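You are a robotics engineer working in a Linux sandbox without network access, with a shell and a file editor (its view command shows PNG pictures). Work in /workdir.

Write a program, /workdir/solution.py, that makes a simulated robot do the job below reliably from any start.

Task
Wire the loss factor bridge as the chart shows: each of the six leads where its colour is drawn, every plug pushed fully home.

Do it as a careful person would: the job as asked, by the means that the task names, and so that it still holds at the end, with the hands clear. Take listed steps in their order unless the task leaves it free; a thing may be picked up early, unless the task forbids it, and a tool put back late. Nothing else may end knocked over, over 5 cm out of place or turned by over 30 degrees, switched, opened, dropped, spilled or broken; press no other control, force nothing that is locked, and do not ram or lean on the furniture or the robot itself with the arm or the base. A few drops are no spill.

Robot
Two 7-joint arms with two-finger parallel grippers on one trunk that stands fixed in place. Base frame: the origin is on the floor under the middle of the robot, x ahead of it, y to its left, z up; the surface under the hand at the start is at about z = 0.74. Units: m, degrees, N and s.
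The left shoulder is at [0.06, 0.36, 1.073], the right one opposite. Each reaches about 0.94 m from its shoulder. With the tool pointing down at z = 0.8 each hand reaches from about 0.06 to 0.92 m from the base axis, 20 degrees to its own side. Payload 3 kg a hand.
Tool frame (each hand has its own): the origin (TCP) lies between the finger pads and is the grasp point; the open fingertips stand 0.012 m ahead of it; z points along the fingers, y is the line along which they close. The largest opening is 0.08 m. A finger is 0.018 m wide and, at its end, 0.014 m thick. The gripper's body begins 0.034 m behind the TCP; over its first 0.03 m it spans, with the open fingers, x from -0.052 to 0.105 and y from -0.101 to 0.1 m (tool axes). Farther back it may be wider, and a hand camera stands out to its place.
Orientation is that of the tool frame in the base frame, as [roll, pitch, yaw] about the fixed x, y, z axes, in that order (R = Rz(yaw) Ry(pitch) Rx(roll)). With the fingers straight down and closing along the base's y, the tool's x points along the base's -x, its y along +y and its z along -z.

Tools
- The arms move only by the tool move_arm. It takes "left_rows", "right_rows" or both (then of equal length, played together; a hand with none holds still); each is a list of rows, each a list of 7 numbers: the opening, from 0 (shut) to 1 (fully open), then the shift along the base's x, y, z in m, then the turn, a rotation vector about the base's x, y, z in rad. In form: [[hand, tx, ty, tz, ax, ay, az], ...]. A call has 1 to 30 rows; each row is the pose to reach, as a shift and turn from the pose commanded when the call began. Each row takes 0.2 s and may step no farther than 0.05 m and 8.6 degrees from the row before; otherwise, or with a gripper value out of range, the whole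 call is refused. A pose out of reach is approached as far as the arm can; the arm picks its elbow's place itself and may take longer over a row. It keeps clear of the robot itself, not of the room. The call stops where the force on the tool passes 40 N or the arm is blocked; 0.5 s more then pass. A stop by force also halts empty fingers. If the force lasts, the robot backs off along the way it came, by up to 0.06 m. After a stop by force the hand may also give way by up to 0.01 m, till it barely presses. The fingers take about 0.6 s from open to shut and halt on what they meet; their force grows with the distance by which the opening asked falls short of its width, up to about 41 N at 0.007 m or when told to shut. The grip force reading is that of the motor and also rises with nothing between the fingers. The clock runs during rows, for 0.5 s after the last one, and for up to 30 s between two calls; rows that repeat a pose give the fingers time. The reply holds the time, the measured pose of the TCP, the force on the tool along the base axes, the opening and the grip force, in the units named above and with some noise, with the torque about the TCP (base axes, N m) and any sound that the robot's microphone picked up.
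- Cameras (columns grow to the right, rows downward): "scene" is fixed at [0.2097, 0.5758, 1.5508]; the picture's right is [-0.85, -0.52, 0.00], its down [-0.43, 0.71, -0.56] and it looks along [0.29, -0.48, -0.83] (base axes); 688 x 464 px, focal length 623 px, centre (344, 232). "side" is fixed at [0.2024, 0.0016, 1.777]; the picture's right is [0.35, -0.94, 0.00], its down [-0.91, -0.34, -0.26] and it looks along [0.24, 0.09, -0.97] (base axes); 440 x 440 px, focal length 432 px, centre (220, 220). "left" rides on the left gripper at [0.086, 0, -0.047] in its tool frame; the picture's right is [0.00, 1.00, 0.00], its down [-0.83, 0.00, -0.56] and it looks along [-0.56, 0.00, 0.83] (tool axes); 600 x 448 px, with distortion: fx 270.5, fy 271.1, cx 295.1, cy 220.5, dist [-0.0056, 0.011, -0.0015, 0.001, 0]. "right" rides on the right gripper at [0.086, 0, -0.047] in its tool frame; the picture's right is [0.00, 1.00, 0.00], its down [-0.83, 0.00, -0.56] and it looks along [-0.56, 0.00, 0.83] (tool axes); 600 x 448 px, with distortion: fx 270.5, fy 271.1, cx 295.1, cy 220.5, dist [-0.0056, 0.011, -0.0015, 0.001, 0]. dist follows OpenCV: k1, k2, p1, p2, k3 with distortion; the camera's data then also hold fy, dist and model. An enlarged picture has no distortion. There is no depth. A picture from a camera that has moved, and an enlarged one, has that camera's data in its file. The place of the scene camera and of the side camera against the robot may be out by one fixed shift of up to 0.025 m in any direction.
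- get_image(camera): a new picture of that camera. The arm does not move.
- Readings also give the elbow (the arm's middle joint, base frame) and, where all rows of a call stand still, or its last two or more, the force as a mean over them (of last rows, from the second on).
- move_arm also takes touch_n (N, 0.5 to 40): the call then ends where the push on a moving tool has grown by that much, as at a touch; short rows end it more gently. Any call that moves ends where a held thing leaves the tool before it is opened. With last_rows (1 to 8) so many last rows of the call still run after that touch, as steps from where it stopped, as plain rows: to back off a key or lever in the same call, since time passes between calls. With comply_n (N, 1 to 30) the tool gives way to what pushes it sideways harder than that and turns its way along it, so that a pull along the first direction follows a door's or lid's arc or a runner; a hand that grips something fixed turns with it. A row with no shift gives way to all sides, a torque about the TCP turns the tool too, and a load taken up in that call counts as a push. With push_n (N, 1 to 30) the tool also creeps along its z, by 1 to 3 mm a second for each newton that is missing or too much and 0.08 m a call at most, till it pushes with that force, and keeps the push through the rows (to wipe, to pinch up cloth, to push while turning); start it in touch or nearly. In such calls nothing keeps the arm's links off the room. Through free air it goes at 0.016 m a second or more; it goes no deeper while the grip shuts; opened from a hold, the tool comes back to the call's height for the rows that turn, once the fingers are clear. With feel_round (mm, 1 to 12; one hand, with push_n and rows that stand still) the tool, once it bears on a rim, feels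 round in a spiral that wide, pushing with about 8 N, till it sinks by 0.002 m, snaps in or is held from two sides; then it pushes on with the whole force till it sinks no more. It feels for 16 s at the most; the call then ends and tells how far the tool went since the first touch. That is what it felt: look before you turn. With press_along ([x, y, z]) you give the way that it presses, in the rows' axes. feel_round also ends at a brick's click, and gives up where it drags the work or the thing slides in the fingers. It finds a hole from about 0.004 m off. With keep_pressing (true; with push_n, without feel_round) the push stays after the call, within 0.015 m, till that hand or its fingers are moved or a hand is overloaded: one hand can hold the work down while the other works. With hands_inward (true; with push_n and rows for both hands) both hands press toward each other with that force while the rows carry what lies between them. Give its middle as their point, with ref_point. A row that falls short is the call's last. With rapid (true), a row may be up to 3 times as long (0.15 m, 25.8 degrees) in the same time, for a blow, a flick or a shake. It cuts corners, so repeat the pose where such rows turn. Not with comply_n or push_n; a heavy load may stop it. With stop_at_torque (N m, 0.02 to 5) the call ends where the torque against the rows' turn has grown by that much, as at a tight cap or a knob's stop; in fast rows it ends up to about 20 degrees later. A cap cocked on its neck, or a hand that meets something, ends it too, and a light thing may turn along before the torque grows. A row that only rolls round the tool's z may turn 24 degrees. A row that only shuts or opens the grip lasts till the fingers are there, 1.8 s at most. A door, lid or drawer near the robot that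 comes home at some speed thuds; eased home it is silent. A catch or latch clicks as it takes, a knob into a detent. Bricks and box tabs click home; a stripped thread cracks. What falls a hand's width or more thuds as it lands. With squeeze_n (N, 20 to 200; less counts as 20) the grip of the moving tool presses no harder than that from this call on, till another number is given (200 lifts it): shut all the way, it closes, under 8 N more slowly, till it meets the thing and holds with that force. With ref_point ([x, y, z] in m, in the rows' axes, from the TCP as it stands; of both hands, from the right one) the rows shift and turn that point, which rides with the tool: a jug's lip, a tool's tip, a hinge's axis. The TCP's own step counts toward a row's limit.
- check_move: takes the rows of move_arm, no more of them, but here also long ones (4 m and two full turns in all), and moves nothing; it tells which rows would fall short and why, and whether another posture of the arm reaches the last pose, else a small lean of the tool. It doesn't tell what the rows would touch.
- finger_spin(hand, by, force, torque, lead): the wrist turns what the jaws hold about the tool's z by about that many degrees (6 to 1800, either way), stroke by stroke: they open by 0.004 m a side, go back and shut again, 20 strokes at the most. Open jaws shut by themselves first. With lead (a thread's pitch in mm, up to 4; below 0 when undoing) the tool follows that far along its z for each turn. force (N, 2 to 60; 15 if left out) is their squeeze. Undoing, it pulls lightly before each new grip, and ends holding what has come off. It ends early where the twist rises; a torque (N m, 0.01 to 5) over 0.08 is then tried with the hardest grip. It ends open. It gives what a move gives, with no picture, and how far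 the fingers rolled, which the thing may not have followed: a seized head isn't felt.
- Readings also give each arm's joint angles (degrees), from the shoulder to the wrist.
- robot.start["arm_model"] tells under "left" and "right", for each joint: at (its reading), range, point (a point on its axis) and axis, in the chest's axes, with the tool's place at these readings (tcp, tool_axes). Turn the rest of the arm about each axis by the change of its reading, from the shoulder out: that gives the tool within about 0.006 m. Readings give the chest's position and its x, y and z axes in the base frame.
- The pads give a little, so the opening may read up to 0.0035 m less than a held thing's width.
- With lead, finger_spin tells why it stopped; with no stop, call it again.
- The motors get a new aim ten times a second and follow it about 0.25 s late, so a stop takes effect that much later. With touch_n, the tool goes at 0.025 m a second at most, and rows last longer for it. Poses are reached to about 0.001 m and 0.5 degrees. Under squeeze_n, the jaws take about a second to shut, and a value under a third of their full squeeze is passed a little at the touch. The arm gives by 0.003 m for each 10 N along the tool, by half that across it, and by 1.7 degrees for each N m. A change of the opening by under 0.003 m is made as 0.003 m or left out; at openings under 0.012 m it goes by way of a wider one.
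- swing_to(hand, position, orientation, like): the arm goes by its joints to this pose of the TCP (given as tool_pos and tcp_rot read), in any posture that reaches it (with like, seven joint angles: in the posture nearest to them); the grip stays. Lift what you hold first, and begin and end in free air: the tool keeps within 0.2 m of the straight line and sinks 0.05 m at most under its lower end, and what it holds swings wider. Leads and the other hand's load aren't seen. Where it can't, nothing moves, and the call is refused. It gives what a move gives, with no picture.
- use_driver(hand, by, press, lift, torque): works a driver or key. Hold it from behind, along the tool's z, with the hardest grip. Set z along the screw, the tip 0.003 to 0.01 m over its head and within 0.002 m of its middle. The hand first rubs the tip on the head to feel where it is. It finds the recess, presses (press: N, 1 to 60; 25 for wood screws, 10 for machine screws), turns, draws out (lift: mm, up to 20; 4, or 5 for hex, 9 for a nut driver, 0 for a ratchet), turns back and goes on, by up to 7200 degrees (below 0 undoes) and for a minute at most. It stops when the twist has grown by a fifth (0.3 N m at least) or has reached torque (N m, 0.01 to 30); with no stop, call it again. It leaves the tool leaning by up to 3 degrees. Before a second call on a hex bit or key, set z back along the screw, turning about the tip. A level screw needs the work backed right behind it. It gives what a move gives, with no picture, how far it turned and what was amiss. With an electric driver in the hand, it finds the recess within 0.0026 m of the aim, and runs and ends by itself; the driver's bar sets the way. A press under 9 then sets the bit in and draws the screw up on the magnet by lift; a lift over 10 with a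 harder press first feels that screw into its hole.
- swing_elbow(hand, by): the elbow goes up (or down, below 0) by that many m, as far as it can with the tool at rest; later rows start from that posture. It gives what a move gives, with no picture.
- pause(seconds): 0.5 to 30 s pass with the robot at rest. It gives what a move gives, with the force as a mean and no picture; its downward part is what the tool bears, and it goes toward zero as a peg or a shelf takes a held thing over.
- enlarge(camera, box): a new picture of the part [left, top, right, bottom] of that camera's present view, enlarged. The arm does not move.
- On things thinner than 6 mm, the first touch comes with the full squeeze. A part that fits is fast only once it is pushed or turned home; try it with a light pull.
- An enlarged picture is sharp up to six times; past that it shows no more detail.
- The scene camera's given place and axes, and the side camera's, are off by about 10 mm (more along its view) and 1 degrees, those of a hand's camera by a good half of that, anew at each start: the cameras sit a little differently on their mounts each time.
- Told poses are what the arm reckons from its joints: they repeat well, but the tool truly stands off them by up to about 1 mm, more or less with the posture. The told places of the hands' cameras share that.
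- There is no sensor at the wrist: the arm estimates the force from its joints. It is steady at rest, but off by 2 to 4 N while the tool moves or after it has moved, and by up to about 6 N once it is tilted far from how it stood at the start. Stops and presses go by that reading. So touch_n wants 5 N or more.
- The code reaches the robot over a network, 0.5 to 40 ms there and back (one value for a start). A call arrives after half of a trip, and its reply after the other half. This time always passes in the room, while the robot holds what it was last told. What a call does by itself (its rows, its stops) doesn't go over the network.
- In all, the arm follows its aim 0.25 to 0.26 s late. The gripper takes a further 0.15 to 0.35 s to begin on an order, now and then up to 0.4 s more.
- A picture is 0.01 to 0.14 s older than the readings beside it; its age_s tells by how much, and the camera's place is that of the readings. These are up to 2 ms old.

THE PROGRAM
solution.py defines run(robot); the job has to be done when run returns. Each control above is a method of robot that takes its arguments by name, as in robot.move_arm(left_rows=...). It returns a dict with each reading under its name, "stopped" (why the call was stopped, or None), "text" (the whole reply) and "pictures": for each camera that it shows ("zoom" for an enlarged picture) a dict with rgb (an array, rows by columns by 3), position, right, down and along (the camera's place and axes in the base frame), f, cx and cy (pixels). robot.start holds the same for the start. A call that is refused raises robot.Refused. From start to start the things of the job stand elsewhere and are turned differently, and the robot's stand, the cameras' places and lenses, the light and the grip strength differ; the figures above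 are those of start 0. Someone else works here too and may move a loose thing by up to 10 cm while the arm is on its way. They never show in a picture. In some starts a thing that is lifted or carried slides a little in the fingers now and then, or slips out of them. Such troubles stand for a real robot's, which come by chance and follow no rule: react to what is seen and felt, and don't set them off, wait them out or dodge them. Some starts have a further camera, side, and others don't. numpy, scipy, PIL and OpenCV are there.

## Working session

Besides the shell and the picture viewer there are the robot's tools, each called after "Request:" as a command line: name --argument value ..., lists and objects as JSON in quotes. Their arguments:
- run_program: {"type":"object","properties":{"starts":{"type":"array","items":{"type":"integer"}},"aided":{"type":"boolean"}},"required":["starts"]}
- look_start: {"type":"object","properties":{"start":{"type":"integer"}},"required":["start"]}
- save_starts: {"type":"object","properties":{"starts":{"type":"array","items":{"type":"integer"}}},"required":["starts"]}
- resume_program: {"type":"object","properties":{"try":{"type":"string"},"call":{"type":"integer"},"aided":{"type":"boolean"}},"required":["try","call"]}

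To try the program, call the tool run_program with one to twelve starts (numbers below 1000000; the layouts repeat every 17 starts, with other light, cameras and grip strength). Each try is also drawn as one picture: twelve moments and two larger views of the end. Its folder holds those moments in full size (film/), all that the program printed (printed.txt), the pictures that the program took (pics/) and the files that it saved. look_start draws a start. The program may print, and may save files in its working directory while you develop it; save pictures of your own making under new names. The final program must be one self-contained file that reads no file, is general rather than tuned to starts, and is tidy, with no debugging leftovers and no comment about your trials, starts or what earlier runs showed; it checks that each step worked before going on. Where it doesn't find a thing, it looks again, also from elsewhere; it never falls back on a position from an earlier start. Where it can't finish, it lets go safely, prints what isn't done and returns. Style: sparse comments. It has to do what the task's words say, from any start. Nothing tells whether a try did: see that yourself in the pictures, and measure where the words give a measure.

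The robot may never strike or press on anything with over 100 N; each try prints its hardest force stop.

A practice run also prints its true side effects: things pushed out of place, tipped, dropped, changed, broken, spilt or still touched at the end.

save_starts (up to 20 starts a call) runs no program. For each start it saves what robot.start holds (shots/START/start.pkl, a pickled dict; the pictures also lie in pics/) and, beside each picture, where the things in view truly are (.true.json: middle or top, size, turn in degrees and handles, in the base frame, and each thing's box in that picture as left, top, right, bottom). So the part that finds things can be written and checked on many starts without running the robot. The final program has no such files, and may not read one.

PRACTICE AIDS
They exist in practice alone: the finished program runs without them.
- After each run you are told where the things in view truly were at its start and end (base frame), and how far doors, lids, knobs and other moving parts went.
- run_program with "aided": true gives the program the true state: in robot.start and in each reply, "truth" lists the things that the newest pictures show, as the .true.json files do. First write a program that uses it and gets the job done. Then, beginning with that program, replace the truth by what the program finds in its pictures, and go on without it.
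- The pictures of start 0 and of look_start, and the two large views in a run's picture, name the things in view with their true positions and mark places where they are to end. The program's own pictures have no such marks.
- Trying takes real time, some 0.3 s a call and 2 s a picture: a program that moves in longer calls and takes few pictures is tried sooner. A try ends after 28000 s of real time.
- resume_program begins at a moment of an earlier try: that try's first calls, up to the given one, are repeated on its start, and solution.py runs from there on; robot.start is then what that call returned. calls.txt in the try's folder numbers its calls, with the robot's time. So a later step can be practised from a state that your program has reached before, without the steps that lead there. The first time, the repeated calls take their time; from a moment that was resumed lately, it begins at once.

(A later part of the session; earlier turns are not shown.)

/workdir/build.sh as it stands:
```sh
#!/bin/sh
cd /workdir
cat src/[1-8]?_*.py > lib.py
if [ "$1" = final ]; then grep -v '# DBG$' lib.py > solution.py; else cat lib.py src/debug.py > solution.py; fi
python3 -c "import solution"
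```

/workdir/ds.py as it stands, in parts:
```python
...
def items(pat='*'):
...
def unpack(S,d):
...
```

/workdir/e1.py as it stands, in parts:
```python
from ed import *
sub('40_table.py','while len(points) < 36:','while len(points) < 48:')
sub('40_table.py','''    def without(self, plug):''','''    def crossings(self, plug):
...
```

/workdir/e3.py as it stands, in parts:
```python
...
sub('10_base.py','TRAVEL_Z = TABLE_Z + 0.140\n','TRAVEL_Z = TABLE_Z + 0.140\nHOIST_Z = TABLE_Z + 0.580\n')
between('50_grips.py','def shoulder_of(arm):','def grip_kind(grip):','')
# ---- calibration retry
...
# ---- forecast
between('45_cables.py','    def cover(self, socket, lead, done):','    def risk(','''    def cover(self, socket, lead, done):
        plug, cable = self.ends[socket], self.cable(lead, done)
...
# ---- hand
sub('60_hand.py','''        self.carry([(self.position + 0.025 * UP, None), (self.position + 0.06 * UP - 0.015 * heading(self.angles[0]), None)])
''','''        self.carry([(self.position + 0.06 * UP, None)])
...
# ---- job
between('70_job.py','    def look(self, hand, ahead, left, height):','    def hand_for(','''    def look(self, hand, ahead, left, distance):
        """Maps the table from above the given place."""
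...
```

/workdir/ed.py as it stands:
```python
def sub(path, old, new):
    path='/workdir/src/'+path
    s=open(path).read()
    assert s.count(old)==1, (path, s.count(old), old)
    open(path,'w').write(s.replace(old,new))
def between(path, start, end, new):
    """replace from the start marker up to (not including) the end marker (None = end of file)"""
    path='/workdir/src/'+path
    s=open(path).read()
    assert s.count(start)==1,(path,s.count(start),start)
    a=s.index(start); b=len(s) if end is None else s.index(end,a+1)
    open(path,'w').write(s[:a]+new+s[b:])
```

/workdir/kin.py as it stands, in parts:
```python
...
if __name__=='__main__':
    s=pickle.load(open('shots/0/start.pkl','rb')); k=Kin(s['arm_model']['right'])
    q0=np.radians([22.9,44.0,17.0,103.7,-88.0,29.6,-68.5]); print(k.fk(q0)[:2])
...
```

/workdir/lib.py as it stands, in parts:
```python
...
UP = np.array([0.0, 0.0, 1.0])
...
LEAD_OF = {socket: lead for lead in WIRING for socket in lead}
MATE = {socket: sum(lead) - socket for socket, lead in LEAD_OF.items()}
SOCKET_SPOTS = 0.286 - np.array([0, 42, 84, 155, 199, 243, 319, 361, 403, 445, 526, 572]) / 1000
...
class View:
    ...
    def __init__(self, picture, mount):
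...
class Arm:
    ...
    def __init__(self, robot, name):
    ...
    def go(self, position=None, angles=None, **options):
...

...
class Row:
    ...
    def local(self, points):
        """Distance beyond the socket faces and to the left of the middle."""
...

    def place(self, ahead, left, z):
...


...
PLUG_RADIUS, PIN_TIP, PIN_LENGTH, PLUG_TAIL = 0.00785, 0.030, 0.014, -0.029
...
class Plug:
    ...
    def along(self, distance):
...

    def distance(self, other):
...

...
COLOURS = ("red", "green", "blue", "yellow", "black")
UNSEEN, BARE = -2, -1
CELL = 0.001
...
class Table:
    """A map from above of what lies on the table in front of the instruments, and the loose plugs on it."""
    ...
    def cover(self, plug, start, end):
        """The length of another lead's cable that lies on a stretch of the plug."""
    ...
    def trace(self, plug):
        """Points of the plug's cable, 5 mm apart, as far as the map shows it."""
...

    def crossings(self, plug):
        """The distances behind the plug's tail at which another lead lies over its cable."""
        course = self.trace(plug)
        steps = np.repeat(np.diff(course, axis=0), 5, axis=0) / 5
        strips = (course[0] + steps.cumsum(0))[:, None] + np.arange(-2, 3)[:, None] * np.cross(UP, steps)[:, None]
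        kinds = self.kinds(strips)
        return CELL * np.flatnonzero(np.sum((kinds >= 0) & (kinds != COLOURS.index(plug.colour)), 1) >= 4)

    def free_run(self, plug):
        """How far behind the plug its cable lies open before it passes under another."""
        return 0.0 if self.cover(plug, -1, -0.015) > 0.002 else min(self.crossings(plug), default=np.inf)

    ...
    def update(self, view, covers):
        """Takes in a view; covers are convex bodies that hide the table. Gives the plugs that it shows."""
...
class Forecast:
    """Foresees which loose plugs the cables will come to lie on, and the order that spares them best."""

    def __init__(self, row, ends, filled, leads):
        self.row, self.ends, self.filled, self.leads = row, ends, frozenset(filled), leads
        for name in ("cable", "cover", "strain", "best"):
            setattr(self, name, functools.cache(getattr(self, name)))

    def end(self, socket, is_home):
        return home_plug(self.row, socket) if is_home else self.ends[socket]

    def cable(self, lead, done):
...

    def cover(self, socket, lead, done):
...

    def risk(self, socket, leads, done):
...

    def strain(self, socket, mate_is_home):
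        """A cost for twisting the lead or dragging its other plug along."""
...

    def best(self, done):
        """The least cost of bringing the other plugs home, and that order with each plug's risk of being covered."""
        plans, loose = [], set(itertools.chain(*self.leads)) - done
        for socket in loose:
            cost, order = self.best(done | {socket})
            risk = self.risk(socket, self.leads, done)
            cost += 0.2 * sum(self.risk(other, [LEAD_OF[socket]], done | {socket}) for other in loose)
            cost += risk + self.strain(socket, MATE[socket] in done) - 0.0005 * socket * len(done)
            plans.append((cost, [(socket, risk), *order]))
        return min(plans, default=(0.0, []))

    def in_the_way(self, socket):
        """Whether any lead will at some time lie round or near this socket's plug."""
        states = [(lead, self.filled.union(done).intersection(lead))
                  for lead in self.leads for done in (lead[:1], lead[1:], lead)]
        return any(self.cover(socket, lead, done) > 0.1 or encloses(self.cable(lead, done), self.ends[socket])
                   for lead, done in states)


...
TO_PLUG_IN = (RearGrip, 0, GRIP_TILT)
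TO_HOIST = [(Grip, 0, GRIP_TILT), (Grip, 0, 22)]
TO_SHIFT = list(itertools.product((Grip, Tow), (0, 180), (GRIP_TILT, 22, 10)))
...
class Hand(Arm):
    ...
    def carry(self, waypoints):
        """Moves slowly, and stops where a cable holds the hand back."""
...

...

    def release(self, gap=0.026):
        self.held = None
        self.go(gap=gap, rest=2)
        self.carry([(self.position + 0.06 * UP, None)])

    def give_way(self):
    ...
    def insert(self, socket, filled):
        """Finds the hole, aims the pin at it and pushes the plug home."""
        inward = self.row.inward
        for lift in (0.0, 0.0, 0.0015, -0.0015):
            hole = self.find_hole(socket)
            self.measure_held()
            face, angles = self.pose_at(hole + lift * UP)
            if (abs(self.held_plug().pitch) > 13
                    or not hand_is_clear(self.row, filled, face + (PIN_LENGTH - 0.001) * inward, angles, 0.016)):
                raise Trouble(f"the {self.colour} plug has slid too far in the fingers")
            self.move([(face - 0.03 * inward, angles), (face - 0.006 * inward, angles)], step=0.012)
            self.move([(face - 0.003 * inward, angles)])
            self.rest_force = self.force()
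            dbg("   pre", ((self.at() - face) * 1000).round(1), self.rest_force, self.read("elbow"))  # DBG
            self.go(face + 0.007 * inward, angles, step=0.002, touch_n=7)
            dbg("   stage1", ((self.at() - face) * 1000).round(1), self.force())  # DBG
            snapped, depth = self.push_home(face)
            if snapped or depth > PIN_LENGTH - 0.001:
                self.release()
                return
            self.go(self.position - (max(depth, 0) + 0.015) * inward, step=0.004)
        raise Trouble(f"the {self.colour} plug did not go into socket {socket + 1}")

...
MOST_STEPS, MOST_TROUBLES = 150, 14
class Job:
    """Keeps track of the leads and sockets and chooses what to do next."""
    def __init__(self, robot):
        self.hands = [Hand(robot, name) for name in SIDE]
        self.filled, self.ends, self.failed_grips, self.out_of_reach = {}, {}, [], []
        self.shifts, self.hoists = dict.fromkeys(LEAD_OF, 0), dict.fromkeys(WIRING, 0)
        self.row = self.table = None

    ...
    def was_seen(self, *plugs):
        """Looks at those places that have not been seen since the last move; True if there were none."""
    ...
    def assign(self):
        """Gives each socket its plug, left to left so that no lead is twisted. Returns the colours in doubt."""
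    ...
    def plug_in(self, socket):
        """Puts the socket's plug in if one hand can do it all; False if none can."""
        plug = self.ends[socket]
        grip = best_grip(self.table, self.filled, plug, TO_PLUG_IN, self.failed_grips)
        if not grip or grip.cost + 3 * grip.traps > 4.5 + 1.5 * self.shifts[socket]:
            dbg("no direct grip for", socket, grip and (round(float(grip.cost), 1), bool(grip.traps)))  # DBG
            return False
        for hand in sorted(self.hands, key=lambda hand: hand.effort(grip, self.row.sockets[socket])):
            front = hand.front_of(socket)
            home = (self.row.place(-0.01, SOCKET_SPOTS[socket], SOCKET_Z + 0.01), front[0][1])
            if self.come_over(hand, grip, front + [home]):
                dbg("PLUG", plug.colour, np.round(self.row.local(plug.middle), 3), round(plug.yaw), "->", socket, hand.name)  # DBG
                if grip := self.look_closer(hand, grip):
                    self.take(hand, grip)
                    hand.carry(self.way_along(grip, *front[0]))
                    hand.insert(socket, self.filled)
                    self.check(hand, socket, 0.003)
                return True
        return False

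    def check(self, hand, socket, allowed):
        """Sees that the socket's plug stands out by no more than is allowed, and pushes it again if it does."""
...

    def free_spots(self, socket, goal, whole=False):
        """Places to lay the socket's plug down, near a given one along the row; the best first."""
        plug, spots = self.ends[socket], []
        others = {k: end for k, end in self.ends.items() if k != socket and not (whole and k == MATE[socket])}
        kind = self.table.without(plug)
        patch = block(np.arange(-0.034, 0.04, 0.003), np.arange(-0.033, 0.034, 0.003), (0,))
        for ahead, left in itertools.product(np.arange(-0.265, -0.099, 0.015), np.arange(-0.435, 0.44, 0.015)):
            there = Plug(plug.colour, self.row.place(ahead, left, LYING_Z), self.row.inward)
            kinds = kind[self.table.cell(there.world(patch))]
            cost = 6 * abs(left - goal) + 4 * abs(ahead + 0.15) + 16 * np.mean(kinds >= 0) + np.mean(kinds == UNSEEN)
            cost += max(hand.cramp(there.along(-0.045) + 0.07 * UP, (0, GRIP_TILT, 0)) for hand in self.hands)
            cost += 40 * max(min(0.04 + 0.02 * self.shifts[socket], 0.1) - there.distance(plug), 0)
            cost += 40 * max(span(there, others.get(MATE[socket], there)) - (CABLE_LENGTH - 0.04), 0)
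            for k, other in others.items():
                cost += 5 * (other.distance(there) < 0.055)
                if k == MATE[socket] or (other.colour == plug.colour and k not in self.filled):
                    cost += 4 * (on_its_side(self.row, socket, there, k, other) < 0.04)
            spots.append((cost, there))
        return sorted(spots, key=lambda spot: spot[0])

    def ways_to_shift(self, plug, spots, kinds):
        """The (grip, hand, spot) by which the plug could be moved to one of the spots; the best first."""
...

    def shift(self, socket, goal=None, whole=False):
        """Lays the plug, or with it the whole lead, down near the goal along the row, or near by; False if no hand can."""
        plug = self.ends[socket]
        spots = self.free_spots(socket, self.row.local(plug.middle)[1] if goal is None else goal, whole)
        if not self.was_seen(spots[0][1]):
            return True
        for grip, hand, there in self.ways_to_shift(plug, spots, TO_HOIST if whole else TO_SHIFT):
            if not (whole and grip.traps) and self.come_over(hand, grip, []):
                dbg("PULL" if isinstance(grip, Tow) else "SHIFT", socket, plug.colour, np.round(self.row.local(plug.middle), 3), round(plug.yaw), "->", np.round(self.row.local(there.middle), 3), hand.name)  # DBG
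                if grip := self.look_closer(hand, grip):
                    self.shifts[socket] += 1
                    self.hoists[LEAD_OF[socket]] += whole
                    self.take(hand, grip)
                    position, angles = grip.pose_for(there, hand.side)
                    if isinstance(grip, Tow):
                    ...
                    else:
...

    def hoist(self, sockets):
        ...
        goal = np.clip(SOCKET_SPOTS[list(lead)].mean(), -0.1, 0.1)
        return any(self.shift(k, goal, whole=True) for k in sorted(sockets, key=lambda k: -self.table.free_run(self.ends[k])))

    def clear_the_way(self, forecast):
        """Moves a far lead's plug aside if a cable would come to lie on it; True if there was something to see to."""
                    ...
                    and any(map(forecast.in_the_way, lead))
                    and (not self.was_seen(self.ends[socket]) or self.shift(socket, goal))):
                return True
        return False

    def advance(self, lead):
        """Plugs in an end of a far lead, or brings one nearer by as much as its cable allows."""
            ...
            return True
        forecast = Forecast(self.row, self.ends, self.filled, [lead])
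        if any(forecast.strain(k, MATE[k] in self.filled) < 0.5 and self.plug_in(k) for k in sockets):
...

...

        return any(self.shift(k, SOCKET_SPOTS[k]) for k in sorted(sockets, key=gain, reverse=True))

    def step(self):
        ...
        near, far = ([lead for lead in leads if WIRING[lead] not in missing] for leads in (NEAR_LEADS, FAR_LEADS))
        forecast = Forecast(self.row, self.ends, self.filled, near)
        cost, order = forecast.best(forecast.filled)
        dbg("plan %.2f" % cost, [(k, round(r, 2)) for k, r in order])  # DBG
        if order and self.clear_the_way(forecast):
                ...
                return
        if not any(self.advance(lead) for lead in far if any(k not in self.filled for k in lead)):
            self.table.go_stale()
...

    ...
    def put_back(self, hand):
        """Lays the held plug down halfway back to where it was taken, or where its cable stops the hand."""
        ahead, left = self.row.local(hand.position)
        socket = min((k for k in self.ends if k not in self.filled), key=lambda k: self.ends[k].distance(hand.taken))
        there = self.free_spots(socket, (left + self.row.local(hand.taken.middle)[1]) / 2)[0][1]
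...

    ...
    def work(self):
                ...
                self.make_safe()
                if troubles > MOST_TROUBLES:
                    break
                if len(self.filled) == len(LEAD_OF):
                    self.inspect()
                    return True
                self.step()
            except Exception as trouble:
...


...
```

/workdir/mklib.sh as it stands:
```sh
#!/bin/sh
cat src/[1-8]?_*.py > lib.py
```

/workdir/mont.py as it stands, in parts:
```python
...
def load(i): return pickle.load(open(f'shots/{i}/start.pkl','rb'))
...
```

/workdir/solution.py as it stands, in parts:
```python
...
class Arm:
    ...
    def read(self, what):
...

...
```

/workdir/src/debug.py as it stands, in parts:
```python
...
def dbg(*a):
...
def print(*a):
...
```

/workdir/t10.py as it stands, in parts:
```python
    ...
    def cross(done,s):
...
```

```bash
cd /workdir && rm -rf src_old4 && cp -r src src_old4 && cat > e50.py <<'E'
from ed import *
between('40_table.py','    def crossings(self, plug):','    def free_run(','''    def lying_over(self, plug):
        """Cell by cell along the plug's cable, the kind of another lead that lies over it, or BARE."""
        course = self.trace(plug)
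        steps = np.repeat(np.diff(course, axis=0), 5, axis=0) / 5
        strips = (course[0] + steps.cumsum(0))[:, None] + np.arange(-2, 3)[:, None] * np.cross(UP, steps)[:, None]
        kinds = np.sort(self.kinds(strips))
        return np.where(np.sum((kinds >= 0) & (kinds != COLOURS.index(plug.colour)), 1) >= 4, kinds[:, 2], BARE)

    def crossings(self, plug):
        """The distances behind the plug's tail at which another lead lies over its cable."""
        return CELL * np.flatnonzero(self.lying_over(plug) != BARE)

''')
between('45_cables.py','    def __init__(self, row, ends, filled, leads):','    def end(','''    def __init__(self, table, ends, filled, leads):
        self.table, self.row, self.ends, self.filled, self.leads = table, table.row, ends, frozenset(filled), leads
        self.loose = set(itertools.chain(*leads)) - self.filled
        for name in ("cable", "cover", "strain", "riders", "best"):
            setattr(self, name, functools.cache(getattr(self, name)))

    def with_end(self, socket, plug):
        other = Forecast(self.table, {**self.ends, socket: plug}, self.filled, self.leads)
        other.riders = self.riders
        return other

''')
between('45_cables.py','    def best(self, done):','    def in_the_way(','''    def riders(self, lead):
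        """The loose plugs of leads that lie over this one, and that it would drag along."""
        plugs = [self.ends[socket] for socket in self.loose.intersection(lead)]
        kinds = set(itertools.chain(*map(self.table.lying_over, plugs)))
        return {socket for socket in self.loose if COLOURS.index(self.ends[socket].colour) in kinds
                and min(map(self.ends[socket].distance, plugs)) < 0.2}

    def best(self, done):
        """The least cost of bringing the other plugs home, and the order for that."""
        plans, loose = [], self.loose - done
        for socket in loose:
            lead = LEAD_OF[socket]
            cost, order = self.best(done | {socket})
            cost += self.risk(socket, self.leads, done) + self.strain(socket, MATE[socket] in done)
            cost += 0.2 * sum(self.risk(other, [lead], done | {socket}) for other in loose) - 0.0005 * socket * len(done)
            cost += 1.5 * bool(self.riders(lead) - done) * self.ends[socket].distance(self.end(socket, True))
            plans.append((cost, [socket, *order]))
        return min(plans, default=(0.0, []))

''')
sub('70_job.py','''    def shift(self, socket, goal=None, whole=False):
        """Lays the plug, or with it the whole lead, down near the goal along the row, or near by; False if no hand can."""
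        plug = self.ends[socket]
        spots = self.free_spots(socket, self.row.local(plug.middle)[1] if goal is None else goal, whole)
        if not self.was_seen(spots[0][1]):
            return True
        for grip, hand, there in self.ways_to_shift(plug, spots, TO_HOIST if whole else TO_SHIFT):
''','''    def shift(self, socket, spots, kinds=TO_SHIFT, whole=False):
        """Lays the plug, or with it the whole lead, down at one of the spots; False if no hand can."""
        plug = self.ends[socket]
        if not self.was_seen(spots[0][1]):
            return True
        for grip, hand, there in self.ways_to_shift(plug, spots, kinds):
''')
sub('70_job.py','''    def free_spots(self, socket, goal, whole=False):
        """Places to lay the socket's plug down, near a given one along the row; the best first."""
        plug, spots = self.ends[socket], []
''','''    def free_spots(self, socket, goal=None, whole=False):
        """Places to lay the socket's plug down, near the goal along the row or else near by; the best first."""
        plug, spots = self.ends[socket], []
        goal = self.row.local(plug.middle)[1] if goal is None else goal
''')
sub('70_job.py','''        return any(self.shift(k, goal, whole=True) for k in sorted(sockets, key=lambda k: -self.table.free_run(self.ends[k])))
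''','''        return any(self.shift(k, self.free_spots(k, goal, whole=True), FROM_BEHIND, whole=True)
                   for k in sorted(sockets, key=lambda k: -self.table.free_run(self.ends[k])))
''')
sub('70_job.py','''self.shift(socket, goal))):
                return True
        return False
''','''self.shift(socket, self.free_spots(socket, goal)))):
                return True
        return False

    def make_room(self, forecast, first):
        """Moves a plug aside on which the cable of the first one would come to lie; True if there was something to see to."""
        lead, cost = LEAD_OF[first], forecast.best(forecast.filled)[0]
        done = forecast.filled.union([first]).intersection(lead)
        for socket in forecast.loose.difference(lead):
            if not self.shifts[socket] and forecast.cover(socket, lead, done) > 0.7 and self.table.free_run(self.ends[socket]) > 0.03:
                if not self.was_seen(self.ends[socket]):
                    return True
                spots = [(base + 5 * (forecast.with_end(socket, there).best(forecast.filled)[0] - cost), there)
                         for base, there in self.free_spots(socket)[:90:3]]
                spots = sorted((spot for spot in spots if spot[0] < -0.5), key=lambda spot: spot[0])
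                dbg("room", first, socket, [(round(float(c), 1), np.round(self.row.local(p.middle), 2).tolist()) for c, p in spots[:3]])  # DBG
                if spots and self.shift(socket, spots, FROM_BEHIND):
                    return True
        return False
''')
sub('70_job.py','Forecast(self.row, self.ends, self.filled, [lead])','Forecast(self.table, self.ends, self.filled, [lead])')
sub('70_job.py','any(self.shift(k, SOCKET_SPOTS[k]) for','any(self.shift(k, self.free_spots(k, SOCKET_SPOTS[k])) for')
between('70_job.py','        forecast = Forecast(self.row, self.ends, self.filled, near)','        if not any(self.advance(','''        forecast = Forecast(self.table, self.ends, self.filled, near)
        order = forecast.best(forecast.filled)[1]
        dbg("plan %.2f" % forecast.best(forecast.filled)[0], order, {k: forecast.riders(k) for k in near if forecast.loose.intersection(k) and forecast.riders(k)})  # DBG
        if order and (self.clear_the_way(forecast) or self.make_room(forecast, order[0])):
            return
        for socket in order:
            if (not self.was_seen(self.ends[socket], self.ends[MATE[socket]]) or self.plug_in(socket)
                    or self.shift(socket, self.free_spots(socket))):
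                return
''')
sub('50_grips.py','TO_HOIST =','FROM_BEHIND =')
# pending check
sub('70_job.py','''                    hand.insert(socket, self.filled)
                    self.check(hand, socket, 0.003)
''','''                    self.unchecked = hand, socket
                    hand.insert(socket, self.filled)
''')
sub('70_job.py','self.row = self.table = None','self.row = self.table = self.unchecked = None')
sub('70_job.py','''        ahead, left = self.row.local(hand.position)
        socket = min(''','''        self.unchecked = None
        ahead, left = self.row.local(hand.position)
        socket = min(''')
sub('70_job.py','''                if troubles > MOST_TROUBLES:
                    break
''','''                if troubles > MOST_TROUBLES:
                    break
                if self.unchecked:
                    (hand, socket), self.unchecked = self.unchecked, None
                    self.check(hand, socket, 0.003)
''')
# back off from the face before rising
sub('60_hand.py','''    def release(self, gap=0.026):
        self.held = None
        self.go(gap=gap, rest=2)
        self.carry([(self.position + 0.06 * UP, None)])
''','''    def release(self, gap=0.026, back=0.0):
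        self.held = None
        self.go(gap=gap, rest=2)
        clear = self.position - max(back, 0) * self.row.inward
        self.carry([(clear, None), (clear + 0.06 * UP, None)])
''')
sub('60_hand.py','''                self.release()
                return
''','''                self.release(back=depth - PIN_LENGTH)
                return
''')
sub('60_hand.py','''        self.release()
        return snapped or''','''        self.release(back=depth - PIN_LENGTH)
        return snapped or''')
E
python e50.py && ./mklib.sh && grep -n "PIN_LENGTH\b.*=" src/*.py | head -3; python ds.py 017
cat > t41.py <<'E'
# replays logged looks and shows what the planner would do before each plug-in
import lib as S, ds, numpy as np, pickle, sys, re, time, types
S.dbg=lambda *a:print('     ',*a)
start=pickle.load(open('shots/0/start.pkl','rb'))
for run in sys.argv[1:]:
    name=run.replace('.','_start')
    acts=[(int(g[1]),g[2][:70]) for l in open(f'runs/{name}/dbg.txt') if (g:=re.match(r'\[(\d+)\] ((PLUG|SHIFT|PULL).*)',l))]
    job=S.Job(types.SimpleNamespace(start=start)); D=list(ds.items(name)); print(run)
    job.was_seen=lambda *a:True; job.shift=lambda *a,**k:True
    i=0
    for call,text in acts:
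        while i<len(D) and D[i]['call']<=call:
            d=D[i]; i+=1
            if d['kind']=='held': continue
            v,row,cov=ds.unpack(S,d); job.row=row; job.table=job.table or S.Table(row); job.table.update(v,cov); job.filled={k:0 for k in d['filled']}
        if i<len(D): job.filled={k:0 for k in D[i]['filled']}
        for k in job.filled:
            pass
        job.assign()
        if all(k in job.filled for l in S.NEAR_LEADS for k in l): break
        if text.startswith('PLUG') and all(k in job.ends for l in S.NEAR_LEADS for k in l):
            t=time.time(); f=S.Forecast(job.table,job.ends,job.filled,S.NEAR_LEADS); c,o=f.best(f.filled)
            print(' ',call,'did',text.split('->')[1].split()[0],'plan %.2f'%c,o,{k:f.riders(k) for k in f.leads if f.loose.intersection(k) and f.riders(k)})
            if job.make_room(f,o[0]): print('      %.1f s'%(time.time()-t))
        # the plug that was taken leaves the map
        g=re.match(r'\w+ (?:\d+ )?(\w+) \[ *(\S+) +(\S+) *\]',text); p=job.row.place(float(g[2]),float(g[3]),S.LYING_Z)
        if text.startswith('PLUG'): job.table.plugs=[q for q in job.table.plugs if not(q.colour==g[1] and np.linalg.norm((q.middle-p)[:2])<0.02)]
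E
python t41.py 017.23 017.40 013.9 013.15 2>&1 | cut -c1-150
```

```text
src/30_plugs.py:14:PLUG_RADIUS, PIN_TIP, PIN_LENGTH, PLUG_TAIL = 0.00785, 0.030, 0.014, -0.029
runs/017_start23 {'look': 97, 'hover': 16, 'held': 69}
runs/017_start24 {'look': 33, 'hover': 19, 'held': 57}
runs/017_start40 {'look': 37, 'hover': 20, 'held': 62}
runs/017_start41 {'look': 31, 'hover': 17, 'held': 55}
017.23
  144 did 0 plan 1.92 [0, 2, 3, 6, 5, 8, 4, 10] {(5, 8): {10, 4}, (4, 10): {8, 5}}
  175 did 0 plan 1.93 [0, 2, 3, 6, 5, 8, 4, 10] {(5, 8): {10, 4}, (4, 10): {8, 5}}
  213 did 2 plan 1.93 [2, 3, 6, 5, 8, 4, 10] {(5, 8): {10, 4}, (4, 10): {8, 5}}
      room 2 3 [(-5.4, [-0.18, 0.23]), (-5.4, [-0.11, 0.24]), (-4.3, [-0.25, 0.17])]
      1.2 s
  288 did 3 plan 2.43 [6, 3, 5, 8, 4, 10] {(0, 3): {6}, (5, 8): {10, 4}, (4, 10): {8, 5}}
      room 6 3 [(-4.6, [-0.26, 0.17]), (-4.3, [-0.16, 0.23]), (-4.2, [-0.13, 0.17])]
      0.9 s
  360 did 3 plan 1.77 [3, 6, 5, 8, 4, 10] {(0, 3): {6}, (5, 8): {10, 4}, (4, 10): {8, 5}}
  411 did 6 plan 1.22 [6, 5, 8, 4, 10] {(5, 8): {10, 4}, (4, 10): {8, 5}}
  453 did 5 plan 0.36 [5, 8, 4, 10] {(5, 8): {10, 4}, (4, 10): {8, 5}}
  493 did 4 plan -0.03 [8, 4, 10] {(4, 10): {8}}
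  535 did 10 plan 0.53 [10, 8] {(5, 8): {8, 10}}
  896 did 8 plan 0.47 [8] {}
  1310 did 8 plan 0.36 [8] {}
  1316 did 8 plan 0.36 [8] {}
017.40
  155 did 0 plan 1.86 [0, 2, 3, 6, 5, 8, 4, 10] {(5, 8): {10, 4}, (4, 10): {8, 5}}
  192 did 2 plan 1.91 [2, 3, 6, 5, 8, 4, 10] {(5, 8): {10, 4}, (4, 10): {8, 5}}
      room 2 3 [(-5.4, [-0.17, 0.23]), (-5.4, [-0.11, 0.24]), (-4.9, [-0.14, 0.23])]
      1.2 s
  256 did 3 plan 1.71 [3, 6, 5, 8, 4, 10] {(0, 3): {6}, (5, 8): {10, 4}, (4, 10): {8, 5}}
  307 did 6 plan 1.21 [6, 5, 8, 4, 10] {(5, 8): {10, 4}, (4, 10): {8, 5}}
  345 did 5 plan 0.35 [5, 8, 4, 10] {(5, 8): {10, 4}, (4, 10): {8, 5}}
  384 did 4 plan -0.02 [8, 4, 10] {(4, 10): {8}}
  427 did 10 plan 0.36 [10, 8] {(5, 8): {10}}
  518 did 8 plan 0.13 [8] {}
013.9
  63 did 0 plan 2.45 [6, 3, 2, 0, 5, 4, 8, 10] {(0, 3): {2, 6}, (2, 6): {0, 3, 4}}
      room 6 5 [(-6.6, [-0.2, -0.06]), (-6.6, [-0.19, -0.06]), (-6.5, [-0.22, -0.04])]
      1.9 s
  102 did 6 plan 3.06 [6, 2, 4, 3, 5, 8, 10] {(2, 6): {3, 4}, (4, 10): {2, 6}}
      room 6 5 [(-6.5, [-0.26, -0.04]), (-6.5, [-0.25, -0.06]), (-6.4, [-0.25, -0.03])]
      1.3 s
  154 did 3 plan 2.31 [3, 2, 5, 4, 8, 10] {(0, 3): {2}, (2, 6): {3}}
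  255 did 5 plan 1.05 [5, 2, 4, 8, 10] {}
  292 did 2 plan 0.00 [2, 4, 8, 10] {}
  337 did 4 plan -0.07 [4, 8, 10] {}
  376 did 8 plan 0.03 [8, 10] {(5, 8): {10}}
  429 did 10 plan -0.03 [10] {}
013.15
  116 did 0 plan 1.71 [0, 3, 2, 5, 6, 4, 8, 10] {(5, 8): {2, 6}}
  156 did 3 plan 1.68 [3, 2, 5, 6, 4, 8, 10] {(5, 8): {2, 6}}
  192 did 2 plan 3.22 [2, 5, 8, 10, 6, 4] {(5, 8): {2, 6}}
      room 2 4 [(-6.7, [-0.26, 0.09]), (-6.7, [-0.14, 0.08]), (-6.6, [-0.13, 0.08])]
      0.8 s
  243 did 5 plan 1.56 [5, 6, 4, 8, 10] {(5, 8): {6}}
      room 5 6 [(-6.0, [-0.2, 0.09]), (-5.9, [-0.25, 0.09]), (-5.8, [-0.22, 0.08])]
      0.7 s
  304 did 6 plan 0.77 [6, 4, 8, 10] {}
  346 did 4 plan 0.43 [4, 8, 10] {}
  383 did 10 plan 0.80 [10, 8] {(5, 8): {10}}
  444 did 8 plan 0.06 [8] {}
```

```bash
cd /workdir && cat > e51.py <<'E'
from ed import *
sub('45_cables.py','return {socket for socket in self.loose if COLOURS','return {socket for socket in self.loose.difference(lead) if COLOURS')
E
python e51.py && ./mklib.sh && ./build.sh && python -c "import ast;ast.parse(open('solution.py').read())" && echo ok
```

```text
ok
```

Request:
run_program --starts '[23,57,43,32,20,25,48,18]'

```text
start 23: the program ran to its end; ended at 1266 s after 1013 calls; force stops 0; side effects: none; picture: runs/018_start23/film.png
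truly, at the start (base frame, m): yellow test lead middle [0.328, 0.258, 0.743]; yellow test plug middle [0.471, 0.256, 0.748], turned -104.0 degrees; yellow test plug middle [0.455, 0.193, 0.748], turned -103.0 degrees; red test lead middle [0.396, 0.159, 0.743]; red test plug middle [0.539, 0.168, 0.748], turned -99.0 degrees; red test plug middle [0.528, 0.103, 0.748], turned -100.0 degrees; black test lead middle [0.438, -0.052, 0.743]; black test plug middle [0.552, 0.034, 0.748], turned -66.0 degrees; black test plug middle [0.579, -0.026, 0.748], turned -66.0 degrees; green test lead middle [0.406, -0.202, 0.744]; green test plug middle [0.537, -0.143, 0.748], turned -79.0 degrees; green test plug middle [0.548, -0.206, 0.748], turned -80.0 degrees; red test lead middle [0.385, -0.263, 0.744]; red test plug middle [0.527, -0.252, 0.748], turned -98.0 degrees; red test plug middle [0.519, -0.318, 0.748], turned -99.0 degrees; blue test lead middle [0.411, -0.389, 0.743]
truly, at the end (base frame, m): yellow test lead middle [0.475, -0.307, 0.758]; yellow test plug middle [0.611, -0.242, 0.78], turned -92.0 degrees; yellow test plug middle [0.611, -0.37, 0.78], turned -90.0 degrees; red test lead middle [0.477, 0.124, 0.757]; red test plug middle [0.611, 0.202, 0.78], turned -90.0 degrees; red test plug middle [0.611, 0.047, 0.78], turned -90.0 degrees; black test lead middle [0.488, 0.008, 0.755]; black test plug middle [0.611, 0.118, 0.78], turned -90.0 degrees; black test plug middle [0.611, -0.117, 0.78], turned -90.0 degrees; green test lead middle [0.508, -0.092, 0.758]; green test plug middle [0.611, -0.041, 0.78], turned -90.0 degrees; green test plug middle [0.611, -0.201, 0.78], turned -90.0 degrees; red test lead middle [0.507, -0.157, 0.764]; red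 test plug middle [0.611, 0.003, 0.78], turned -89.0 degrees; red test plug middle [0.611, -0.324, 0.78], turned -91.0 degrees; blue test lead middle [0.501, -0.003, 0.763]
[321] the black plug does not sit well in the fingers
[1013] All six leads are wired.

start 57: the program ran to its end; ended at 1126 s after 888 calls; force stops 0; side effects: none; picture: runs/018_start57/film.png
truly, at the start (base frame, m): yellow test lead middle [0.328, 0.258, 0.743]; yellow test plug middle [0.471, 0.256, 0.748], turned -104.0 degrees; yellow test plug middle [0.455, 0.193, 0.748], turned -103.0 degrees; red test lead middle [0.396, 0.159, 0.743]; red test plug middle [0.539, 0.168, 0.748], turned -99.0 degrees; red test plug middle [0.528, 0.103, 0.748], turned -100.0 degrees; black test lead middle [0.438, -0.052, 0.743]; black test plug middle [0.552, 0.034, 0.748], turned -66.0 degrees; black test plug middle [0.579, -0.026, 0.748], turned -66.0 degrees; green test lead middle [0.406, -0.202, 0.744]; green test plug middle [0.537, -0.143, 0.748], turned -79.0 degrees; green test plug middle [0.548, -0.206, 0.748], turned -80.0 degrees; red test lead middle [0.385, -0.263, 0.744]; red test plug middle [0.527, -0.252, 0.748], turned -98.0 degrees; red test plug middle [0.519, -0.318, 0.748], turned -99.0 degrees; blue test lead middle [0.411, -0.389, 0.743]
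truly, at the end (base frame, m): yellow test lead middle [0.475, -0.309, 0.759]; yellow test plug middle [0.611, -0.243, 0.78], turned -90.0 degrees; yellow test plug middle [0.611, -0.37, 0.78], turned -90.0 degrees; red test lead middle [0.477, 0.123, 0.757]; red test plug middle [0.611, 0.202, 0.78], turned -90.0 degrees; red test plug middle [0.611, 0.047, 0.78], turned -90.0 degrees; black test lead middle [0.487, 0.001, 0.754]; black test plug middle [0.611, 0.118, 0.78], turned -90.0 degrees; black test plug middle [0.611, -0.117, 0.78], turned -90.0 degrees; green test lead middle [0.512, -0.09, 0.761]; green test plug middle [0.611, -0.041, 0.78], turned -90.0 degrees; green test plug middle [0.611, -0.201, 0.78], turned -90.0 degrees; red test lead middle [0.508, -0.158, 0.764]; red test plug middle [0.611, 0.003, 0.78], turned -89.0 degrees; red test plug middle [0.611, -0.324, 0.78], turned -90.0 degrees; blue test lead middle [0.501, -0.004, 0.763]
[888] All six leads are wired.

start 43: the program ran to its end; ended at 1231 s after 962 calls; force stops 0; side effects: none; picture: runs/018_start43/film.png
truly, at the start (base frame, m): yellow test lead middle [0.447, 0.439, 0.743]; yellow test plug middle [0.585, 0.401, 0.748], turned -119.0 degrees; yellow test plug middle [0.553, 0.343, 0.748], turned -119.0 degrees; red test lead middle [0.436, 0.174, 0.745]; red test plug middle [0.544, 0.257, 0.748], turned -71.0 degrees; red test plug middle [0.582, 0.204, 0.748], turned -66.0 degrees; black test lead middle [0.441, 0.125, 0.744]; black test plug middle [0.577, 0.077, 0.748], turned -120.0 degrees; black test plug middle [0.545, 0.029, 0.748], turned -118.0 degrees; green test lead middle [0.413, -0.053, 0.743]; green test plug middle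 [0.553, -0.022, 0.748], turned -91.0 degrees; green test plug middle [0.552, -0.088, 0.748], turned -91.0 degrees; red test lead middle [0.4, -0.191, 0.743]; red test plug middle [0.539, -0.158, 0.748], turned -90.0 degrees; red test plug middle [0.539, -0.224, 0.748], turned -90.0 degrees; blue test lead middle [0.484, -0.312, 0.743]
truly, at the end (base frame, m): yellow test lead middle [0.476, -0.205, 0.766]; yellow test plug middle [0.611, -0.27, 0.78], turned 90.0 degrees; yellow test plug middle [0.611, -0.143, 0.78], turned 90.0 degrees; red test lead middle [0.479, 0.216, 0.755]; red test plug middle [0.611, 0.302, 0.78], turned -90.0 degrees; red test plug middle [0.611, 0.147, 0.78], turned -90.0 degrees; black test lead middle [0.489, 0.109, 0.754]; black test plug middle [0.611, 0.218, 0.78], turned -90.0 degrees; black test plug middle [0.611, -0.017, 0.78], turned -90.0 degrees; green test lead middle [0.478, -0.018, 0.756]; green test plug middle [0.611, 0.059, 0.78], turned -90.0 degrees; green test plug middle [0.611, -0.101, 0.78], turned -90.0 degrees; red test lead middle [0.503, -0.059, 0.761]; red test plug middle [0.611, 0.103, 0.78], turned -90.0 degrees; red test plug middle [0.611, -0.224, 0.78], turned -90.0 degrees; blue test lead middle [0.502, 0.098, 0.76]
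[962] All six leads are wired.

start 32: the program ran to its end; ended at 1164 s after 886 calls; force stops 0; side effects: none; picture: runs/018_start32/film.png
truly, at the start (base frame, m): yellow test lead middle [0.285, 0.208, 0.74]; yellow test plug middle [0.424, 0.237, 0.748], turned -92.0 degrees; yellow test plug middle [0.423, 0.171, 0.748], turned -92.0 degrees; red test lead middle [0.441, 0.174, 0.743]; red test plug middle [0.575, 0.226, 0.748], turned -82.0 degrees; red test plug middle [0.584, 0.16, 0.748], turned -82.0 degrees; black test lead middle [0.318, -0.012, 0.743]; black test plug middle [0.46, -0.032, 0.748], turned -111.0 degrees; black test plug middle [0.436, -0.094, 0.748], turned -111.0 degrees; green test lead middle [0.426, -0.104, 0.743]; green test plug middle [0.553, -0.038, 0.748], turned -76.0 degrees; green test plug middle [0.569, -0.102, 0.748], turned -76.0 degrees; red test lead middle [0.415, -0.199, 0.743]; red test plug middle [0.556, -0.173, 0.748], turned -92.0 degrees; red test plug middle [0.553, -0.239, 0.748], turned -92.0 degrees; blue test lead middle [0.39, -0.337, 0.743]
truly, at the end (base frame, m): yellow test lead middle [0.476, -0.252, 0.765]; yellow test plug middle [0.611, -0.32, 0.78], turned 90.0 degrees; yellow test plug middle [0.611, -0.193, 0.78], turned 90.0 degrees; red test lead middle [0.477, 0.18, 0.756]; red test plug middle [0.611, 0.252, 0.78], turned -90.0 degrees; red test plug middle [0.611, 0.097, 0.78], turned -90.0 degrees; black test lead middle [0.485, 0.052, 0.758]; black test plug middle [0.611, 0.168, 0.78], turned -90.0 degrees; black test plug middle [0.611, -0.067, 0.78], turned -90.0 degrees; green test lead middle [0.481, -0.065, 0.753]; green test plug middle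 [0.611, 0.009, 0.78], turned -90.0 degrees; green test plug middle [0.611, -0.151, 0.78], turned -90.0 degrees; red test lead middle [0.504, -0.11, 0.759]; red test plug middle [0.611, 0.053, 0.78], turned -89.0 degrees; red test plug middle [0.611, -0.274, 0.78], turned -90.0 degrees; blue test lead middle [0.502, 0.046, 0.762]
[886] All six leads are wired.

start 20: the program ran to its end; ended at 1410 s after 1090 calls; force stops 0; side effects: none; picture: runs/018_start20/film.png
truly, at the start (base frame, m): yellow test lead middle [0.435, 0.385, 0.743]; yellow test plug middle [0.575, 0.415, 0.748], turned -91.0 degrees; yellow test plug middle [0.573, 0.349, 0.748], turned -91.0 degrees; red test lead middle [0.358, 0.298, 0.743]; red test plug middle [0.497, 0.262, 0.748], turned -118.0 degrees; red test plug middle [0.466, 0.204, 0.748], turned -118.0 degrees; black test lead middle [0.429, 0.118, 0.744]; black test plug middle [0.569, 0.155, 0.748], turned -87.0 degrees; black test plug middle [0.569, 0.093, 0.748], turned -89.0 degrees; green test lead middle [0.402, 0.049, 0.744]; green test plug middle [0.541, 0.033, 0.748], turned -107.0 degrees; green test plug middle [0.527, -0.025, 0.748], turned -107.0 degrees; red test lead middle [0.439, -0.092, 0.743]; red test plug middle [0.581, -0.111, 0.748], turned -111.0 degrees; red test plug middle [0.558, -0.173, 0.748], turned -111.0 degrees; blue test lead middle [0.35, -0.281, 0.743]
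truly, at the end (base frame, m): yellow test lead middle [0.476, -0.155, 0.757]; yellow test plug middle [0.611, -0.093, 0.78], turned -90.0 degrees; yellow test plug middle [0.611, -0.22, 0.78], turned -90.0 degrees; red test lead middle [0.477, 0.275, 0.755]; red test plug middle [0.611, 0.352, 0.78], turned -90.0 degrees; red test plug middle [0.611, 0.197, 0.779], turned -90.0 degrees; black test lead middle [0.488, 0.137, 0.756]; black test plug middle [0.611, 0.268, 0.78], turned -89.0 degrees; black test plug middle [0.611, 0.033, 0.78], turned -90.0 degrees; green test lead middle [0.497, 0.039, 0.758]; green test plug middle [0.611, -0.051, 0.78], turned -90.0 degrees; green test plug middle [0.611, 0.109, 0.78], turned -90.0 degrees; red test lead middle [0.506, -0.016, 0.758]; red test plug middle [0.611, 0.153, 0.78], turned -90.0 degrees; red test plug middle [0.611, -0.174, 0.78], turned -90.0 degrees; blue test lead middle [0.5, 0.148, 0.77]
[574] the green plug did not go into socket 9
[646] the green plug did not go into socket 9
[1090] All six leads are wired.

start 25: the program ran to its end; ended at 1068 s after 840 calls; force stops 0; side effects: none; picture: runs/018_start25/film.png
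truly, at the start (base frame, m): yellow test lead middle [0.467, 0.498, 0.743]; yellow test plug middle [0.608, 0.476, 0.748], turned -112.0 degrees; yellow test plug middle [0.583, 0.415, 0.748], turned -112.0 degrees; red test lead middle [0.487, 0.354, 0.743]; red test plug middle [0.63, 0.349, 0.748], turned -105.0 degrees; red test plug middle [0.613, 0.286, 0.748], turned -105.0 degrees; black test lead middle [0.467, 0.205, 0.743]; black test plug middle [0.609, 0.225, 0.748], turned -95.0 degrees; black test plug middle [0.603, 0.159, 0.748], turned -95.0 degrees; green test lead middle [0.483, 0.092, 0.743]; green test plug middle [0.626, 0.094, 0.748], turned -102.0 degrees; green test plug middle [0.613, 0.03, 0.748], turned -102.0 degrees; red test lead middle [0.527, -0.074, 0.743]; red test plug middle [0.669, -0.058, 0.748], turned -97.0 degrees; red test plug middle [0.662, -0.124, 0.748], turned -97.0 degrees; blue test lead middle [0.592, -0.281, 0.743]
truly, at the end (base frame, m): yellow test lead middle [0.575, -0.11, 0.758]; yellow test plug middle [0.711, -0.043, 0.78], turned -89.0 degrees; yellow test plug middle [0.711, -0.17, 0.78], turned -90.0 degrees; red test lead middle [0.577, 0.326, 0.756]; red test plug middle [0.711, 0.402, 0.78], turned -90.0 degrees; red test plug middle [0.711, 0.247, 0.78], turned -90.0 degrees; black test lead middle [0.585, 0.199, 0.757]; black test plug middle [0.711, 0.318, 0.78], turned -90.0 degrees; black test plug middle [0.711, 0.083, 0.78], turned -90.0 degrees; green test lead middle [0.578, 0.079, 0.755]; green test plug middle [0.711, 0.159, 0.78], turned -90.0 degrees; green test plug middle [0.711, -0.001, 0.78], turned -90.0 degrees; red test lead middle [0.603, 0.042, 0.761]; red test plug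 middle [0.711, 0.203, 0.78], turned -90.0 degrees; red test plug middle [0.711, -0.124, 0.78], turned -91.0 degrees; blue test lead middle [0.601, 0.196, 0.762]
[840] All six leads are wired.

start 48: the program ran to its end; ended at 1145 s after 903 calls; force stops 0; side effects: none; picture: runs/018_start48/film.png
truly, at the start (base frame, m): yellow test lead middle [0.4, 0.41, 0.743]; yellow test plug middle [0.535, 0.362, 0.748], turned -123.0 degrees; yellow test plug middle [0.499, 0.307, 0.748], turned -123.0 degrees; red test lead middle [0.419, 0.267, 0.743]; red test plug middle [0.558, 0.23, 0.748], turned -118.0 degrees; red test plug middle [0.527, 0.172, 0.748], turned -118.0 degrees; black test lead middle [0.49, 0.012, 0.743]; black test plug middle [0.613, 0.085, 0.748], turned -73.0 degrees; black test plug middle [0.633, 0.022, 0.748], turned -73.0 degrees; green test lead middle [0.48, -0.076, 0.743]; green test plug middle [0.614, -0.026, 0.748], turned -83.0 degrees; green test plug middle [0.622, -0.091, 0.748], turned -83.0 degrees; red test lead middle [0.465, -0.219, 0.743]; red test plug middle [0.606, -0.174, 0.748], turned -83.0 degrees; red test plug middle [0.601, -0.24, 0.748], turned -84.0 degrees; blue test lead middle [0.37, -0.31, 0.743]
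truly, at the end (base frame, m): yellow test lead middle [0.525, -0.208, 0.758]; yellow test plug middle [0.661, -0.143, 0.78], turned -90.0 degrees; yellow test plug middle [0.661, -0.27, 0.78], turned -90.0 degrees; red test lead middle [0.527, 0.226, 0.756]; red test plug middle [0.661, 0.302, 0.78], turned -90.0 degrees; red test plug middle [0.661, 0.147, 0.78], turned -90.0 degrees; black test lead middle [0.535, 0.097, 0.757]; black test plug middle [0.661, 0.218, 0.78], turned -90.0 degrees; black test plug middle [0.661, -0.017, 0.78], turned -90.0 degrees; green test lead middle [0.528, -0.019, 0.755]; green test plug middle [0.661, 0.059, 0.78], turned -90.0 degrees; green test plug middle [0.661, -0.101, 0.78], turned -90.0 degrees; red test lead middle [0.553, -0.059, 0.761]; red test plug middle [0.661, 0.103, 0.78], turned -90.0 degrees; red test plug middle [0.661, -0.224, 0.78], turned -91.0 degrees; blue test lead middle [0.551, 0.097, 0.762]
[903] All six leads are wired.

start 18: the program ran to its end; ended at 1051 s after 822 calls; force stops 0; side effects: none; picture: runs/018_start18/film.png
truly, at the start (base frame, m): yellow test lead middle [0.529, 0.282, 0.743]; yellow test plug middle [0.672, 0.275, 0.748], turned -106.0 degrees; yellow test plug middle [0.653, 0.212, 0.748], turned -106.0 degrees; red test lead middle [0.497, 0.034, 0.743]; red test plug middle [0.617, 0.116, 0.748], turned -67.0 degrees; red test plug middle [0.638, 0.054, 0.748], turned -70.0 degrees; black test lead middle [0.448, -0.048, 0.744]; black test plug middle [0.591, -0.018, 0.748], turned -82.0 degrees; black test plug middle [0.584, -0.072, 0.748], turned -90.0 degrees; green test lead middle [0.52, -0.069, 0.743]; green test plug middle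 [0.661, -0.044, 0.748], turned -93.0 degrees; green test plug middle [0.658, -0.11, 0.748], turned -93.0 degrees; red test lead middle [0.532, -0.249, 0.743]; red test plug middle [0.67, -0.209, 0.748], turned -87.0 degrees; red test plug middle [0.673, -0.275, 0.748], turned -87.0 degrees; blue test lead middle [0.506, -0.439, 0.743]
truly, at the end (base frame, m): yellow test lead middle [0.575, -0.308, 0.757]; yellow test plug middle [0.711, -0.243, 0.779], turned -90.0 degrees; yellow test plug middle [0.711, -0.37, 0.78], turned -90.0 degrees; red test lead middle [0.577, 0.126, 0.756]; red test plug middle [0.711, 0.202, 0.78], turned -90.0 degrees; red test plug middle [0.711, 0.047, 0.78], turned -90.0 degrees; black test lead middle [0.585, -0.001, 0.757]; black test plug middle [0.711, 0.118, 0.78], turned -90.0 degrees; black test plug middle [0.711, -0.117, 0.78], turned -90.0 degrees; green test lead middle [0.579, -0.123, 0.755]; green test plug middle [0.711, -0.041, 0.78], turned -90.0 degrees; green test plug middle [0.711, -0.201, 0.78], turned -90.0 degrees; red test lead middle [0.603, -0.158, 0.761]; red test plug middle [0.711, 0.003, 0.78], turned -90.0 degrees; red test plug middle [0.711, -0.324, 0.78], turned -91.0 degrees; blue test lead middle [0.601, -0.004, 0.762]
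[822] All six leads are wired.
```

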